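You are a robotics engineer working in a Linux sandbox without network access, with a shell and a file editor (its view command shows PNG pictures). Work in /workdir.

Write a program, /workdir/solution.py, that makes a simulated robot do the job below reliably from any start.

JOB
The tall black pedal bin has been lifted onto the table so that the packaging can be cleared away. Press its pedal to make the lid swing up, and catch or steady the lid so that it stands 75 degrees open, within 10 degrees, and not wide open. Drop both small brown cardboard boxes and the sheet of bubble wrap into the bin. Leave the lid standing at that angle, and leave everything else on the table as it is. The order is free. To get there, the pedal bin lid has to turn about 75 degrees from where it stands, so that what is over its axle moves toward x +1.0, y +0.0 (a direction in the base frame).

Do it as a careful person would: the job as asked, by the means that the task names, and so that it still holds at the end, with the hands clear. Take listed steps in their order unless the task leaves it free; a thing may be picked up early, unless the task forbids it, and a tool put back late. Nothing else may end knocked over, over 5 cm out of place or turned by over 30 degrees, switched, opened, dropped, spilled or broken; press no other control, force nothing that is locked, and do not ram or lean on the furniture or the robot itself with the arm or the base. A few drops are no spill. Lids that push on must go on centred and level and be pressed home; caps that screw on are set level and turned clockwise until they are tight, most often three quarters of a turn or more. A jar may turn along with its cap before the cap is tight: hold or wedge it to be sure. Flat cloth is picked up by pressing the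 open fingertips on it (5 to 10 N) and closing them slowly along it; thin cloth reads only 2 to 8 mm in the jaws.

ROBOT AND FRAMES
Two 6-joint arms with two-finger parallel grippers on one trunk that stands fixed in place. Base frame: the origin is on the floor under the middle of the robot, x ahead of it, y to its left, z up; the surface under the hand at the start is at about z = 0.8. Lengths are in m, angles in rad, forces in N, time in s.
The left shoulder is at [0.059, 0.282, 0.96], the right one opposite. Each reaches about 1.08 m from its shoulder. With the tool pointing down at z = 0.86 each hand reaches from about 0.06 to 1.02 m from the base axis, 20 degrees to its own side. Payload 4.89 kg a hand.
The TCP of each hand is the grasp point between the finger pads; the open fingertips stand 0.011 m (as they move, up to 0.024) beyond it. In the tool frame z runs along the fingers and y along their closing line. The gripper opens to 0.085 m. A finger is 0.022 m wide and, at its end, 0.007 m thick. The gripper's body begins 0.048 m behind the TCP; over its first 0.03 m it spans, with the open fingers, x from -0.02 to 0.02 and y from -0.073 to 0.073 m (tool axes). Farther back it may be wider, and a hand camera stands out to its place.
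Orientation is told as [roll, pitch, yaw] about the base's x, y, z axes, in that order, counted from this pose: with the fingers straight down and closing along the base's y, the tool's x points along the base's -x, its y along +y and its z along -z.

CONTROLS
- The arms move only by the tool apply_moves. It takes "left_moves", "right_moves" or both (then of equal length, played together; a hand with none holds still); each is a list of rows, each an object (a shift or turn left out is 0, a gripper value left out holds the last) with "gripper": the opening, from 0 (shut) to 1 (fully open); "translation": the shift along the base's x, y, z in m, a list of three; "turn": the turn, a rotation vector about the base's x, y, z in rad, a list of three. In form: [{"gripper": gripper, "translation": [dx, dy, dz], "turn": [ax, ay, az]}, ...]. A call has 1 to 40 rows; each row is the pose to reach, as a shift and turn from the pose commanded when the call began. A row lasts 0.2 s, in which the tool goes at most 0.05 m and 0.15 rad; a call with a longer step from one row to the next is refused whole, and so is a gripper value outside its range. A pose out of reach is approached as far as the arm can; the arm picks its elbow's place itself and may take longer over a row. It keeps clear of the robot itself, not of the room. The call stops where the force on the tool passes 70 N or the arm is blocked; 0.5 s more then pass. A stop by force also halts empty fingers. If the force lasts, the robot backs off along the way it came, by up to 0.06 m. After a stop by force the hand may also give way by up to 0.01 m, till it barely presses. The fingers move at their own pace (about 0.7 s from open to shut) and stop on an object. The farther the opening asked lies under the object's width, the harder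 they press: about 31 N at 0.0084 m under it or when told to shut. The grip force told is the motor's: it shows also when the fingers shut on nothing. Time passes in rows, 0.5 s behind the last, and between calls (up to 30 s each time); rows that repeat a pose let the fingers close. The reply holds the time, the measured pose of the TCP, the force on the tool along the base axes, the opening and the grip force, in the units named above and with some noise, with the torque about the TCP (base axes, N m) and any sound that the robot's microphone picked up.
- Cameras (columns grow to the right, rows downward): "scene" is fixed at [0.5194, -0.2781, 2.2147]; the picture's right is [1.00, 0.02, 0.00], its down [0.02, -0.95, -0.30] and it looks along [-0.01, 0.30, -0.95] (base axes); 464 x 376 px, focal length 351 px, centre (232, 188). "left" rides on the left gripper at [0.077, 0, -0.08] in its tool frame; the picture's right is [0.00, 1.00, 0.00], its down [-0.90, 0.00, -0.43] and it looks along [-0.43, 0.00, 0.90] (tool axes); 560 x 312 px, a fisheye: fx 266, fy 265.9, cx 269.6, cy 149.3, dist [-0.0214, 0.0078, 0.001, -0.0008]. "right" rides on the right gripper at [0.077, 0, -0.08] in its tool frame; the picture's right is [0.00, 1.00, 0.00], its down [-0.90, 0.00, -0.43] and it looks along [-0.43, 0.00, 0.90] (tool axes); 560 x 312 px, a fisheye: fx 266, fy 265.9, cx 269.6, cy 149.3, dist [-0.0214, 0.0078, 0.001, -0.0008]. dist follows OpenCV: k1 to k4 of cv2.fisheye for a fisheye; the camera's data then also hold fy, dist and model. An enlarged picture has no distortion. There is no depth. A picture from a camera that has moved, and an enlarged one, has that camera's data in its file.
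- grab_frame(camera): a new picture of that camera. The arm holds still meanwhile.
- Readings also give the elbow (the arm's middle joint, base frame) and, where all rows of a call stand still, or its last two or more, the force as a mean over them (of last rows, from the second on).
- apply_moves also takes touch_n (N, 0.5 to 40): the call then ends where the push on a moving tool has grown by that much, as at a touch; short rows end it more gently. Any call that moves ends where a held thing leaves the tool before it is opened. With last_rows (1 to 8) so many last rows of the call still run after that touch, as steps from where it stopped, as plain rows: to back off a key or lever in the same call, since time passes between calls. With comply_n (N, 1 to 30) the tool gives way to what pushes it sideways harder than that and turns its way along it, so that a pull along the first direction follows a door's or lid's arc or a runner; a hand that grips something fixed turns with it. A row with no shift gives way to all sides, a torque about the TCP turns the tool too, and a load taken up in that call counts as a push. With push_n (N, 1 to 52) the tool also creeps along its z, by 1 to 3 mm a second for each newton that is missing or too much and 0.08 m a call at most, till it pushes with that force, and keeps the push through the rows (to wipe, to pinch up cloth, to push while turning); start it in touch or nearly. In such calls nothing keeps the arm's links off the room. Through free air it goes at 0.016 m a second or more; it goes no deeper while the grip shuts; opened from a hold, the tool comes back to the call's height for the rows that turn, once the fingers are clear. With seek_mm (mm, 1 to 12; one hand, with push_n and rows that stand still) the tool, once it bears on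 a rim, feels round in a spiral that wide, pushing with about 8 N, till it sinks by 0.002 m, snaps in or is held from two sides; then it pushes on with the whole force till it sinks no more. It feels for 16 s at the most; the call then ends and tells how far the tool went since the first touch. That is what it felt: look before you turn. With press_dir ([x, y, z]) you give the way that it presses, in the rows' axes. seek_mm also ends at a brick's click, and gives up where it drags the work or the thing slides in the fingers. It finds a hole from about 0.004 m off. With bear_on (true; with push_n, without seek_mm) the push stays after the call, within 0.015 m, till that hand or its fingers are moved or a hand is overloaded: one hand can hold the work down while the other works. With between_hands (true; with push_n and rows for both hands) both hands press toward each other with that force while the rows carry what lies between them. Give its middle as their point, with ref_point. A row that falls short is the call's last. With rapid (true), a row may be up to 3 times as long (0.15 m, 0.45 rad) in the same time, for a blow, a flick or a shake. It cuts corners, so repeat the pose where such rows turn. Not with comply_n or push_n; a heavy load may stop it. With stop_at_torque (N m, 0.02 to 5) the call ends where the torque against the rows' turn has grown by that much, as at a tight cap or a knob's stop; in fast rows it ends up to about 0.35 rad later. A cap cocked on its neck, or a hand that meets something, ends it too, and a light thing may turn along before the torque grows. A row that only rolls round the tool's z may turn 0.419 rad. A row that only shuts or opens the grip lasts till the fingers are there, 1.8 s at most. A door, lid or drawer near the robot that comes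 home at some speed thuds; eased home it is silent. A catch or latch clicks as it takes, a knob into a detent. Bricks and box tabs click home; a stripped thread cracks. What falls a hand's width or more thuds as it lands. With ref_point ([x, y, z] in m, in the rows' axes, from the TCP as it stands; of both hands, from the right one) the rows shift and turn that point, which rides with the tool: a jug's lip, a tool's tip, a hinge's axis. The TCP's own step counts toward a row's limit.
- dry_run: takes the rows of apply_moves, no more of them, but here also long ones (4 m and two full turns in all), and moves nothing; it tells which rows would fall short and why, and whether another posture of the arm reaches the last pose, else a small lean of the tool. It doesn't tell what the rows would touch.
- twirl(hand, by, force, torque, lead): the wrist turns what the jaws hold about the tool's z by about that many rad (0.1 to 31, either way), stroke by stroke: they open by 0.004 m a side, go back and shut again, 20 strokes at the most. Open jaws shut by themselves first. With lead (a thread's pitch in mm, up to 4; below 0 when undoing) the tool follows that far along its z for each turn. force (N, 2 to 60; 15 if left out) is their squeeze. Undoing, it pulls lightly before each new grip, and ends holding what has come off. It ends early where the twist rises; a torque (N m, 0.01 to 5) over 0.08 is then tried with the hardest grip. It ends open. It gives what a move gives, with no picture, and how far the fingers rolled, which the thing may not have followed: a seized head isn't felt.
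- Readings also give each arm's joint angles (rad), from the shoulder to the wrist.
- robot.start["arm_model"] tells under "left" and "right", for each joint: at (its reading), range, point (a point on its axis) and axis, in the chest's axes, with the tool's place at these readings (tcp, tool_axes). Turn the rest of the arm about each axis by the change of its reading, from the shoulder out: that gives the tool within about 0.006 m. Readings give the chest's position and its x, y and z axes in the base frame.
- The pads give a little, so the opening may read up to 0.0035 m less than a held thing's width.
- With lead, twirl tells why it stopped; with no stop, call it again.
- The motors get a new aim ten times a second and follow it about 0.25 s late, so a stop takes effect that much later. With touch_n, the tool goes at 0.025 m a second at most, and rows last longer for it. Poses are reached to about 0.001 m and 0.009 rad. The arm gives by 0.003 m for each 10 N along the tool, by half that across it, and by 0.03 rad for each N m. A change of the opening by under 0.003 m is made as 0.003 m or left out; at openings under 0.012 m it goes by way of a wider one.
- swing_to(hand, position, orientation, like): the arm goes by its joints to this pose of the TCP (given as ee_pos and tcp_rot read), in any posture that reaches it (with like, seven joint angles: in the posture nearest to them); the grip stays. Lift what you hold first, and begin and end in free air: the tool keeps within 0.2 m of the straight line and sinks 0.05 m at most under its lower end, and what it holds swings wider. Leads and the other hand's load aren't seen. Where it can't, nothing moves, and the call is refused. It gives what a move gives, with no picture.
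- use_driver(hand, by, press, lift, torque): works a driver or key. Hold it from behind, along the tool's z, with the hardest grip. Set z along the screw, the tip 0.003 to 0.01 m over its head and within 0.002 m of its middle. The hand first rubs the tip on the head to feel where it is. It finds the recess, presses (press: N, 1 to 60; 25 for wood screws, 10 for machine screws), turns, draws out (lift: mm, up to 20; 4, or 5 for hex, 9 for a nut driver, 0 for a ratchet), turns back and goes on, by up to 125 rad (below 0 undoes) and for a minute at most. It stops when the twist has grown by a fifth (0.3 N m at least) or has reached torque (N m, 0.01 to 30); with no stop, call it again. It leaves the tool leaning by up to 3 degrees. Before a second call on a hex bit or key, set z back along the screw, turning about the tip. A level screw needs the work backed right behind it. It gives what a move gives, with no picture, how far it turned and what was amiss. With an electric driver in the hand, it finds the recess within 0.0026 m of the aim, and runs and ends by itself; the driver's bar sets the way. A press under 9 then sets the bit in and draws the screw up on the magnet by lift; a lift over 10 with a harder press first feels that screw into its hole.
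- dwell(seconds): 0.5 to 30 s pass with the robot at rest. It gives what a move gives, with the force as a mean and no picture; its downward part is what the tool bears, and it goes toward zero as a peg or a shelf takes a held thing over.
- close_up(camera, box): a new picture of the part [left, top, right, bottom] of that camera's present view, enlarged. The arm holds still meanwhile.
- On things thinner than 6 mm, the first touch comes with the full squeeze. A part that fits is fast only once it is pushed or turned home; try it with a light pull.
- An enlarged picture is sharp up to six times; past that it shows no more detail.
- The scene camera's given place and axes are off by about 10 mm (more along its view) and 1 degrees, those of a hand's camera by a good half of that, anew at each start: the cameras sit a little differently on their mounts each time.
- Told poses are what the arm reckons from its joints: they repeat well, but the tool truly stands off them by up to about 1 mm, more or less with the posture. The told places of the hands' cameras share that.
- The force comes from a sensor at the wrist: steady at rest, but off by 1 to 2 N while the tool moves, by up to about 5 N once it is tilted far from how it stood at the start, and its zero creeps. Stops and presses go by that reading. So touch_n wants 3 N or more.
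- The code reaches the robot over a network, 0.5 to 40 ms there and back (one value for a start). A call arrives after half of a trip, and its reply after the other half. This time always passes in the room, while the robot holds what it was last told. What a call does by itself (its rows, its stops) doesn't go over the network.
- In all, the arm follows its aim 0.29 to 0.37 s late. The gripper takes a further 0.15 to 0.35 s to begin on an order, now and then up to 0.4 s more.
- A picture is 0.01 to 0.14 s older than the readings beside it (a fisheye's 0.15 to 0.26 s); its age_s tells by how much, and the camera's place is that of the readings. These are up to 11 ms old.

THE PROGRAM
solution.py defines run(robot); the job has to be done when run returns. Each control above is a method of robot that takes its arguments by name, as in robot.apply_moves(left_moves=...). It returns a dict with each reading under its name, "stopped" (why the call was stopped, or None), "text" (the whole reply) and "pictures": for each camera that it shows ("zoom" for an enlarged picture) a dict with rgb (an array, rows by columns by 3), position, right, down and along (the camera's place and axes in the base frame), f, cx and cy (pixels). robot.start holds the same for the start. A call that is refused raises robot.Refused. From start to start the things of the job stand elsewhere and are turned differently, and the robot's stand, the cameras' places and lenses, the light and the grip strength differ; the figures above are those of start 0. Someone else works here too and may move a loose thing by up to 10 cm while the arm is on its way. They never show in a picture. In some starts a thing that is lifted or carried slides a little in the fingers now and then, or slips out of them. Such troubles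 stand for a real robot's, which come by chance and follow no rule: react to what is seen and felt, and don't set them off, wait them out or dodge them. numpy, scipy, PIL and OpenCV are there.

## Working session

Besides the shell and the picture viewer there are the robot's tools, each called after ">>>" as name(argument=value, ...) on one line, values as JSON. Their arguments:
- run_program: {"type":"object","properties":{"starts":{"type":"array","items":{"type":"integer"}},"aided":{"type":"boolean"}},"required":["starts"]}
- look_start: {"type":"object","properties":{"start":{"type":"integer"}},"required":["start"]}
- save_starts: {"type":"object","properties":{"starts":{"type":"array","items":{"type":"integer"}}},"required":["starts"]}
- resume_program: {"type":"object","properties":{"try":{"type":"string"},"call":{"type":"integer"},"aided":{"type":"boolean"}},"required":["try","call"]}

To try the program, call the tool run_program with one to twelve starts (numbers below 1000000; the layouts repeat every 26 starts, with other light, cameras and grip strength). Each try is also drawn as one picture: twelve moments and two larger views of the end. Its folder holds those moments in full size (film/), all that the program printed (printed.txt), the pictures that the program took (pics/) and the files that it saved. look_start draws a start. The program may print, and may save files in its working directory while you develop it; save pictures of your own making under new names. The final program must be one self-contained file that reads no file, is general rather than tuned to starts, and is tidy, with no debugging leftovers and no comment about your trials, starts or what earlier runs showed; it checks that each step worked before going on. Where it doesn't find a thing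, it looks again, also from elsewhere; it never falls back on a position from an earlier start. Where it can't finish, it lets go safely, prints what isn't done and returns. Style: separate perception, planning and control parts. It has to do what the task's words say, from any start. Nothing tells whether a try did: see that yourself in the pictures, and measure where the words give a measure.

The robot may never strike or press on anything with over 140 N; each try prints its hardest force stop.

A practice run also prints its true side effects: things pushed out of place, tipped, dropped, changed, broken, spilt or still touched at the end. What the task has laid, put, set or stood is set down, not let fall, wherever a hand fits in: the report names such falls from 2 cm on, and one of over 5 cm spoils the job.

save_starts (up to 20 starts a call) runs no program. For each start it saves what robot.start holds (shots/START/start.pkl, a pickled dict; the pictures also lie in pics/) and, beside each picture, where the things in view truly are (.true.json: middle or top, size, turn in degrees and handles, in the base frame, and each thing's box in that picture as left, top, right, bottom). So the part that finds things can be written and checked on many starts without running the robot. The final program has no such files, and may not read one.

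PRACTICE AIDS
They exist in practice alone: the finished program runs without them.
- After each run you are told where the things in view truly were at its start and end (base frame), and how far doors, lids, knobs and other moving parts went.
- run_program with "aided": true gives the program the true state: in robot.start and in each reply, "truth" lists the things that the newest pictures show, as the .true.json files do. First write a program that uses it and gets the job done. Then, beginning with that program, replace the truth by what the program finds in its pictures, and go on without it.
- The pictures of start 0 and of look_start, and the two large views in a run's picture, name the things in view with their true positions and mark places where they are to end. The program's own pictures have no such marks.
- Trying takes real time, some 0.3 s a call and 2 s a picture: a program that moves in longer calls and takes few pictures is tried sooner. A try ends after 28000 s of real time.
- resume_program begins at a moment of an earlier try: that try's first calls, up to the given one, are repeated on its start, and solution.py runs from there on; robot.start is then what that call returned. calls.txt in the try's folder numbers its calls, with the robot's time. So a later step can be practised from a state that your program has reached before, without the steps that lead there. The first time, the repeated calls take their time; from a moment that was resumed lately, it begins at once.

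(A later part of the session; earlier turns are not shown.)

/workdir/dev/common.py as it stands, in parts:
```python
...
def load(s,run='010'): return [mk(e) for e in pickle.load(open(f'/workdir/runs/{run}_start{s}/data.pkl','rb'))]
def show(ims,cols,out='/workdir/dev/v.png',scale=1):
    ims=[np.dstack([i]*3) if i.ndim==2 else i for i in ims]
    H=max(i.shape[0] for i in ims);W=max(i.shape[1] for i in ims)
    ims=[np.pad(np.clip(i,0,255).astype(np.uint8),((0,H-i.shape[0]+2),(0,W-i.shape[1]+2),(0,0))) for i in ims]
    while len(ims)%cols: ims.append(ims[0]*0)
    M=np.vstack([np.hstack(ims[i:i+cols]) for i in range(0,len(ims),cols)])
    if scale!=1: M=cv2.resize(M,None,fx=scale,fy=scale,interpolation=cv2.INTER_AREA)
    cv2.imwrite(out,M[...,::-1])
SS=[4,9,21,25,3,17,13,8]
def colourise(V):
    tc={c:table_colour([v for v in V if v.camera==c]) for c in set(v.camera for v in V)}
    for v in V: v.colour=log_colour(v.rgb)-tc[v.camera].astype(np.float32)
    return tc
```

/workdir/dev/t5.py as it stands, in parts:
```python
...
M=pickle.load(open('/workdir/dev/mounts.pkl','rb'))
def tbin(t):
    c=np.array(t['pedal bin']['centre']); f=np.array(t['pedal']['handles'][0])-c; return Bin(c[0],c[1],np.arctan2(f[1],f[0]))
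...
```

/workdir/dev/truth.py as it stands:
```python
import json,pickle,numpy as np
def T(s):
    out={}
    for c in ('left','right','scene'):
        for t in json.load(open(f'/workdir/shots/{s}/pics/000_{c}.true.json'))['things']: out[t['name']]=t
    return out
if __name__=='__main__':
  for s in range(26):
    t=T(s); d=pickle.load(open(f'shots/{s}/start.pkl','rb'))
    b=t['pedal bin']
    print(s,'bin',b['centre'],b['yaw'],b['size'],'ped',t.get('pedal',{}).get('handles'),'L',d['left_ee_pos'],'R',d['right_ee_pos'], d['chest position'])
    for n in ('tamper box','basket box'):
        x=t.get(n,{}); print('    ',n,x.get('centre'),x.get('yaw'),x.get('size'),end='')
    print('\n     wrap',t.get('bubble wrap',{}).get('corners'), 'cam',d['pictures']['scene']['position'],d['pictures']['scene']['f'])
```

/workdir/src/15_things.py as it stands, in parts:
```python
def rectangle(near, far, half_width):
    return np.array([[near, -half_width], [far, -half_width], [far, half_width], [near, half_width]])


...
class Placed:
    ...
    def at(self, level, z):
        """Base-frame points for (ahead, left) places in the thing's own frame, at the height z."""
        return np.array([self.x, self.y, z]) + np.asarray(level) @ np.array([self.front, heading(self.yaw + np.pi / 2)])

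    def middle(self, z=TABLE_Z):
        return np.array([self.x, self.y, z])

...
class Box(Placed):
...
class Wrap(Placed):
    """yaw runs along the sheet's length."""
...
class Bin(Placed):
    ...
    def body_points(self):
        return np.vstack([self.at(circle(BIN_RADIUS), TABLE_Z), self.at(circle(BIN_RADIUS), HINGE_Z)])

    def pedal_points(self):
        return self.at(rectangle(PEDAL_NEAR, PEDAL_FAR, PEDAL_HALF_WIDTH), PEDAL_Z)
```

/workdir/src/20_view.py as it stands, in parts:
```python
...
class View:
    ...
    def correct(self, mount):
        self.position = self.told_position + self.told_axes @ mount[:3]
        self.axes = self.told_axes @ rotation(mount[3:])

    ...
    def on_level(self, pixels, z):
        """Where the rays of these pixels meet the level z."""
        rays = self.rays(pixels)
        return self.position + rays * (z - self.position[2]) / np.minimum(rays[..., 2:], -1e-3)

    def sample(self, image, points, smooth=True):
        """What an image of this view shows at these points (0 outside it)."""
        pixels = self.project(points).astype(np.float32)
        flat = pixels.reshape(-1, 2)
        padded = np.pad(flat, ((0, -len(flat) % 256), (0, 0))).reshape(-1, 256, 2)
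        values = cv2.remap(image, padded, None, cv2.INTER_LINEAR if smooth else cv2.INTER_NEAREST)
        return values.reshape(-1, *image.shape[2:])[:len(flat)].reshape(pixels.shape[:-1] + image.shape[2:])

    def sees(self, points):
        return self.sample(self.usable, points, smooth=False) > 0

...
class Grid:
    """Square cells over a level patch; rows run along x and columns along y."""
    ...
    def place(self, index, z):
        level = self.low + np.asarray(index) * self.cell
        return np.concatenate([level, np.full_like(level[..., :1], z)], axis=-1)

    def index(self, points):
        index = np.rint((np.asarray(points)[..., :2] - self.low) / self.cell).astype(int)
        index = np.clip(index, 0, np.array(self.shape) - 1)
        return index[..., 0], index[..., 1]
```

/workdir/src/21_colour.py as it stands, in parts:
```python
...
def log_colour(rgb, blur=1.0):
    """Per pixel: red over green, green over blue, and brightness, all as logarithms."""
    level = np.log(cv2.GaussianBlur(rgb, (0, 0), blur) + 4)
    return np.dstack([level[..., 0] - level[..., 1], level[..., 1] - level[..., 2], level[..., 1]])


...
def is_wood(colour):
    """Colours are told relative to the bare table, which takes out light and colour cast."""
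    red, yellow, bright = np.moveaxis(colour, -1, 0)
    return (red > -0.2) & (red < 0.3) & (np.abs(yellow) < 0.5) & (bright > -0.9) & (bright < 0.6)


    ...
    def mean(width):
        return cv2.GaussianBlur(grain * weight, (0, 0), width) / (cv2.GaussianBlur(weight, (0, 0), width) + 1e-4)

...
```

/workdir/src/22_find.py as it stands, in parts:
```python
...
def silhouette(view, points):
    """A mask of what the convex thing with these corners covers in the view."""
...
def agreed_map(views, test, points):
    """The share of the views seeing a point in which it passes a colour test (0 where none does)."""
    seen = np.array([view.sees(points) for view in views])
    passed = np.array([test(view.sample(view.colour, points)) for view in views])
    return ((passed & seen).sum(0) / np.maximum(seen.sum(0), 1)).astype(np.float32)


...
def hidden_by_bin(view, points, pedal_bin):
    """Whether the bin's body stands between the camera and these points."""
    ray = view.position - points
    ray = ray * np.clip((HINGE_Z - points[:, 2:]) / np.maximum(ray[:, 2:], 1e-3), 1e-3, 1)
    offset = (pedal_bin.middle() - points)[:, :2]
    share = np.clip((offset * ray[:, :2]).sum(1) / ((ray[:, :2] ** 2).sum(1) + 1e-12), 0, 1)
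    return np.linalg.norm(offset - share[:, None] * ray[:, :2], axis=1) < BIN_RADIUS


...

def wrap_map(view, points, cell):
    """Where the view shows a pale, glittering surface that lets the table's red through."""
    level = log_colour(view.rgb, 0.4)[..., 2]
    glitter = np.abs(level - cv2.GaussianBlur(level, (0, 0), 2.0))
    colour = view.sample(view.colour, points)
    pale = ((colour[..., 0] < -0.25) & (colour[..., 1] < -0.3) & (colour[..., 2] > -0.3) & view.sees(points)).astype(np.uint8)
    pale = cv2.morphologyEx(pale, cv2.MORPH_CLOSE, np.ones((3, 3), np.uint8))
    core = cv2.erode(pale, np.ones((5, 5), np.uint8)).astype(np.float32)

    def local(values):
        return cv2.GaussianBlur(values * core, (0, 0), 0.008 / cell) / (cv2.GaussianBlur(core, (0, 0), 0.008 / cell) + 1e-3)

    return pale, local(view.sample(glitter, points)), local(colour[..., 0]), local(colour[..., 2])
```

```bash
cd /workdir && python3 - <<'EOF'
s=open('src/22_find.py').read()
s=s[:s.index('def wrap_map(')]
s+='''def looks_like_wrap(view, points):
    """Where, over a grid of 2 mm cells, the view shows a pale glitter that lets the table's red through."""
    level = view.sample(log_colour(view.rgb, 0.5)[..., 2], points)
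    speckle = np.abs(cv2.GaussianBlur(level, (0, 0), 0.7) - cv2.GaussianBlur(level, (0, 0), 2.5))
    glitter = cv2.medianBlur(np.clip(speckle * 1000, 0, 255).astype(np.uint8), 11) / 1000
    red, yellow, bright = np.moveaxis(cv2.blur(view.sample(view.colour, points), (5, 5)), -1, 0)
    pale = (red > -0.53) & (red < -0.28) & (yellow > -0.66) & (yellow < -0.33) & (bright > 0.1) & (bright < 1.3)
    return pale & (glitter > 0.02) & view.sees(points)


def find_wrap(views, pedal_bin, low=TABLE_LOW, high=TABLE_HIGH):
    """The sheet as these views show it within a patch of the table, or None."""
    grid = Grid(low, high, 0.002)
    points = grid.points(WRAP_Z)
    passed, seen = np.zeros((2,) + grid.shape)
    for view in views:
        open_to_view = view.sees(points) & ~hidden_by_bin(view, points, pedal_bin)
        passed += looks_like_wrap(view, points) & open_to_view
        seen += open_to_view
    mask = cv2.morphologyEx((passed > 0.4 * seen).astype(np.uint8), cv2.MORPH_CLOSE, np.ones((3, 3), np.uint8))
    mask = cv2.morphologyEx(mask, cv2.MORPH_OPEN, cv2.getStructuringElement(cv2.MORPH_ELLIPSE, (13, 13)))
    count, labels, stats, _ = cv2.connectedComponentsWithStats(mask)
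    areas = stats[1:, cv2.CC_STAT_AREA] * grid.cell ** 2
    areas[areas > 1.6 * WRAP_AREA] = 0
    if count < 2 or areas.max() < 0.3 * WRAP_AREA:
        return None
    cells = np.argwhere(labels == 1 + np.argmax(areas)).astype(np.float32)
    outline = grid.place(cv2.boxPoints(cv2.minAreaRect(cells)), WRAP_Z)
    length = max(outline[1] - outline[0], outline[2] - outline[1], key=np.linalg.norm)
    return Wrap(*outline.mean(0)[:2], np.arctan2(length[1], length[0]), outline)
'''
s=s.replace('''    ray = ray * np.clip((HINGE_Z - points[:, 2:]) / np.maximum(ray[:, 2:], 1e-3), 1e-3, 1)
    offset = (pedal_bin.middle() - points)[:, :2]
    share = np.clip((offset * ray[:, :2]).sum(1) / ((ray[:, :2] ** 2).sum(1) + 1e-12), 0, 1)
    return np.linalg.norm(offset - share[:, None] * ray[:, :2], axis=1) < BIN_RADIUS''','''    ray = ray[..., :2] * np.clip((HINGE_Z - points[..., 2:]) / np.maximum(ray[..., 2:], 1e-3), 1e-3, 1)
    offset = (pedal_bin.middle() - points)[..., :2]
    share = np.clip((offset * ray).sum(-1) / ((ray ** 2).sum(-1) + 1e-12), 0, 1)
    return np.linalg.norm(offset - share[..., None] * ray, axis=-1) < BIN_RADIUS''')
open('src/22_find.py','w').write(s)
EOF
cat > dev/t11.py <<'EOF'
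exec(open('/workdir/dev/t5.py').read().split('ims=[]')[0])
from truth import T
def werr(w,t):
    if w is None: return None
    cs=np.array(t['bubble wrap']['corners']); o=w.outline
    return (np.round((w.middle()-cs.mean(0))[:2]*1e3).tolist(), round(float(np.degrees(w.yaw)%180)), sorted(np.round([np.linalg.norm(o[1]-o[0]),np.linalg.norm(o[2]-o[1])],3).tolist()))
for s in SS:
    V=load(s); colourise(V); t=V[-1].truth; b=tbin(t)
    for v in V: v.correct(M[s][v.camera])
    use=[v for v in V if v.tag in('v1','v2','v3','park','tile','start') and not (v.camera=='scene' and v.tag in('park','start'))]
    t0=time.process_time(); a=find_wrap(use,b); dt=time.process_time()-t0
    c=np.array(t['bubble wrap']['centre'])
    print(s,round(dt,1),werr(a,t),werr(find_wrap([v for v in use if v.tag=='tile'],b),t),werr(find_wrap(V[-1:],b,c-0.2,c+0.2),t))
    # with the wrap blanked: false positives
    for v in use: v.usable[silhouette(v,c+(np.array(t['bubble wrap']['corners'])-c)*1.2)]=0
    print('    fp',werr(find_wrap(use,b),t),werr(find_wrap([v for v in use if v.tag=='tile'],b),t),[(v.camera,v.tag,w.middle().round(2).tolist()) for v in use for w in [find_wrap([v],b)] if w])
EOF
python3 dev/t11.py
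```

```text
4 2.2 ([-6.0, 1.0], 85, [0.119, 0.201]) ([-2.0, 1.0], 87, [0.128, 0.199]) ([-7.0, 1.0], 86, [0.116, 0.193])
    fp None None []
9 2.0 ([-7.0, -1.0], 85, [0.118, 0.201]) ([-3.0, 0.0], 88, [0.123, 0.195]) ([-7.0, 1.0], 85, [0.116, 0.193])
    fp None None []
21 1.8 ([-5.0, 1.0], 87, [0.118, 0.199]) ([-1.0, 1.0], 88, [0.125, 0.197]) ([-7.0, 1.0], 86, [0.117, 0.193])
    fp None ([-413.0, 939.0], 0, [0.046, 0.248]) [('right', 'start', [0.77, 0.62, 0.8]), ('scene', 'tile', [0.25, 0.67, 0.8])]
25 2.1 ([-7.0, 1.0], 85, [0.118, 0.201]) ([-6.0, 1.0], 86, [0.121, 0.2]) ([-7.0, 1.0], 85, [0.118, 0.195])
    fp ([478.0, 417.0], 90, [0.094, 0.102]) None []
3 2.1 ([-7.0, 1.0], 85, [0.119, 0.199]) ([-6.0, 0.0], 87, [0.12, 0.197]) ([-7.0, 1.0], 86, [0.117, 0.193])
    fp None None [('right', 'v1', [1.12, 0.47, 0.8])]
17 2.1 ([-9.0, 2.0], 86, [0.119, 0.198]) ([-2.0, 3.0], 90, [0.126, 0.19]) ([-8.0, 2.0], 86, [0.117, 0.191])
    fp None None [('left', 'start', [0.94, -0.31, 0.8]), ('left', 'v2', [0.95, -0.31, 0.8])]
13 2.3 ([-8.0, -1.0], 84, [0.118, 0.201]) ([-7.0, -2.0], 86, [0.119, 0.197]) ([-7.0, 0.0], 87, [0.117, 0.195])
    fp ([478.0, 415.0], 172, [0.099, 0.1]) None []
8 1.7 ([-7.0, 1.0], 85, [0.118, 0.201]) ([-8.0, -2.0], 85, [0.118, 0.194]) ([-4.0, 2.0], 90, [0.118, 0.19])
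    fp None ([444.0, -30.0], 90, [0.014, 0.812]) [('scene', 'tile', [1.19, -0.14, 0.8])]
```

```bash
cd /workdir && cat > src/24_clutter.py <<'EOF'
# ======================================================================
# Perception: the table and what else stands on it
# ======================================================================

def bare_pixels(view):
    """Where the view surely shows bare table. Shiny things mirror the wood, so narrow gaps don't count."""
    distance = np.linalg.norm(view.on_level(view.size / 2, TABLE_Z) - view.position)
    width = 2 * int(np.clip(0.012 * view.focal[0] / distance, 1, 12)) + 1
    kernel = cv2.getStructuringElement(cv2.MORPH_ELLIPSE, (width, width))
    return (cv2.morphologyEx(is_wood(view.colour).astype(np.uint8), cv2.MORPH_OPEN, kernel) > 0) & (view.usable > 0)


def table_extent(views):
    """The low and the high corner of the table top."""
    grid = Grid(TABLE_LOW, TABLE_HIGH, 0.01)
    labels, _ = ndimage.label(ndimage.binary_opening(agreed_map(views, is_wood, grid.points(TABLE_Z)) > 0.5))
    cells = np.argwhere(labels == 1 + np.argmax(np.bincount(labels.ravel(), minlength=2)[1:]))
    if len(cells) < 1000:
        return np.array(TABLE_LOW), np.array(TABLE_HIGH)
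    return grid.place(np.percentile(cells, [0.5, 99.5], axis=0), TABLE_Z)[:, :2]


class Clutter:
    """An upper estimate of all that is not part of the job: whatever no two views see bare table through."""

    LEVELS = np.r_[np.arange(0.01, 0.12, 0.015), np.arange(0.12, 0.55, 0.03)]

    def __init__(self, views, near_edge, pedal_bin, boxes, wrap):
        self.grid = Grid((0.0, -1.0), (1.3, 1.0), 0.01)
        points = np.stack([self.grid.points(TABLE_Z + level) for level in self.LEVELS])
        flat = [pedal_bin.pedal_points(0.008)] + ([wrap.outline] if wrap else [])
        solid = [pedal_bin.body_points()] + [box.corners() for box in boxes]
        votes = np.zeros(points.shape[:-1], np.uint8)
        for view in views:
            bare = bare_pixels(view)
            for corners in flat:
                bare |= ndimage.binary_dilation(silhouette(view, corners), iterations=2) & (view.usable > 0)
            for corners in solid:
                bare &= ~silhouette(view, corners)
            votes += view.sample(bare.astype(np.uint8), points, smooth=False) * np.uint8(1 + (view.camera == "scene"))
        free = votes >= 2
        self.height = np.where(free.any(0), self.LEVELS[np.argmax(free, axis=0)], self.LEVELS[-1]) - self.LEVELS[0]
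        self.height[points[0, ..., 0] < near_edge + 0.03] = 0
        for thing, radius in [(pedal_bin, BIN_RADIUS + 0.025)] + [(box, 0.75 * BOX_SIDE) for box in boxes]:
            self.height[np.linalg.norm(points[0] - thing.middle(), axis=-1) < radius] = 0
        self.height = ndimage.median_filter(self.height, 3)
        inside = self.height[..., None] > (np.arange(70) + 0.5) * self.grid.cell
        inside[-1] = True
        self.field = ndimage.distance_transform_edt(~inside) - ndimage.distance_transform_edt(inside)
        self.field = (self.field - 0.5 * np.sign(self.field)) * self.grid.cell

    def distance(self, points):
        index = (points - np.r_[self.grid.low, TABLE_Z + self.grid.cell / 2]) / self.grid.cell
        return ndimage.map_coordinates(self.field, np.moveaxis(index, -1, 0), order=1, mode="nearest")
EOF
python3 - <<'EOF'
s=open('/workdir/src/15_things.py').read()
s=s.replace('''    def pedal_points(self):
        return self.at(rectangle(PEDAL_NEAR, PEDAL_FAR, PEDAL_HALF_WIDTH), PEDAL_Z)''','''    def pedal_points(self, margin=0.0):
        plate = rectangle(PEDAL_NEAR, PEDAL_FAR + margin, PEDAL_HALF_WIDTH + margin)
        return np.vstack([self.at(plate, PEDAL_Z), self.at(plate, PEDAL_Z - 0.012)])''')
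open('/workdir/src/15_things.py','w').write(s)
EOF
cat > dev/t9.py <<'EOF'
exec(open('/workdir/dev/t5.py').read().split('ims=[]')[0])
ims=[]; out={}
for s in SS:
    V=load(s); colourise(V); t=V[-1].truth; b=tbin(t)
    for v in V: v.correct(M[s][v.camera])
    use=[v for v in V if v.tag in('v1','v2','v3','park','tile','start') and not (v.camera=='scene' and v.tag in('park','start'))]
    lo,hi=table_extent(use)
    boxes=[Box(*t[n]['centre'][:2],np.radians(t[n]['yaw'])) for n in('tamper box','basket box')]
    w=find_wrap(use,b,lo,hi)
    t0=time.process_time(); C=Clutter(use,lo[0],b,boxes,w); print(s,lo,hi,time.process_time()-t0); H=C.height
    out[s]=(C.height,C.field.astype(np.float32))
    c=cv2.applyColorMap((np.sqrt(np.clip((H)/0.5,0,1))*255).astype(np.uint8),cv2.COLORMAP_TURBO)[...,::-1]
    c=cv2.resize(c,None,fx=3,fy=3,interpolation=cv2.INTER_NEAREST).copy()
    for pts in [b.body_points(),b.pedal_points(),w.outline]+[x.corners() for x in boxes]:
        cv2.polylines(c,[cv2.convexHull((((pts[:,:2]-C.grid.low)/0.01+0.5)*3)[:,::-1].astype(np.int32))],True,(255,255,255),1)
    ims+= [c[40:350,40:-40]]
show(ims,3); pickle.dump(out,open('/workdir/dev/clutter.pkl','wb'))
EOF
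python3 dev/t9.py
```

```text
4 [ 0.22 -0.78] [1.08 0.83] 0.9346239999999999
9 [ 0.22 -0.78] [1.07 0.84] 0.8878158320000002
21 [ 0.26 -0.84] [1.12 0.63] 0.8509221770000002
25 [ 0.22 -0.83] [1.07 0.84] 0.8786766470000007
3 [ 0.22 -0.84] [1.0753 0.84  ] 0.8120579340000003
17 [ 0.26 -0.85] [1.12 0.83] 0.8082122939999987
13 [ 0.22 -0.83] [1.07 0.84] 0.9042551860000003
8 [ 0.31 -0.84] [1.17 0.83] 0.8606378120000002
```

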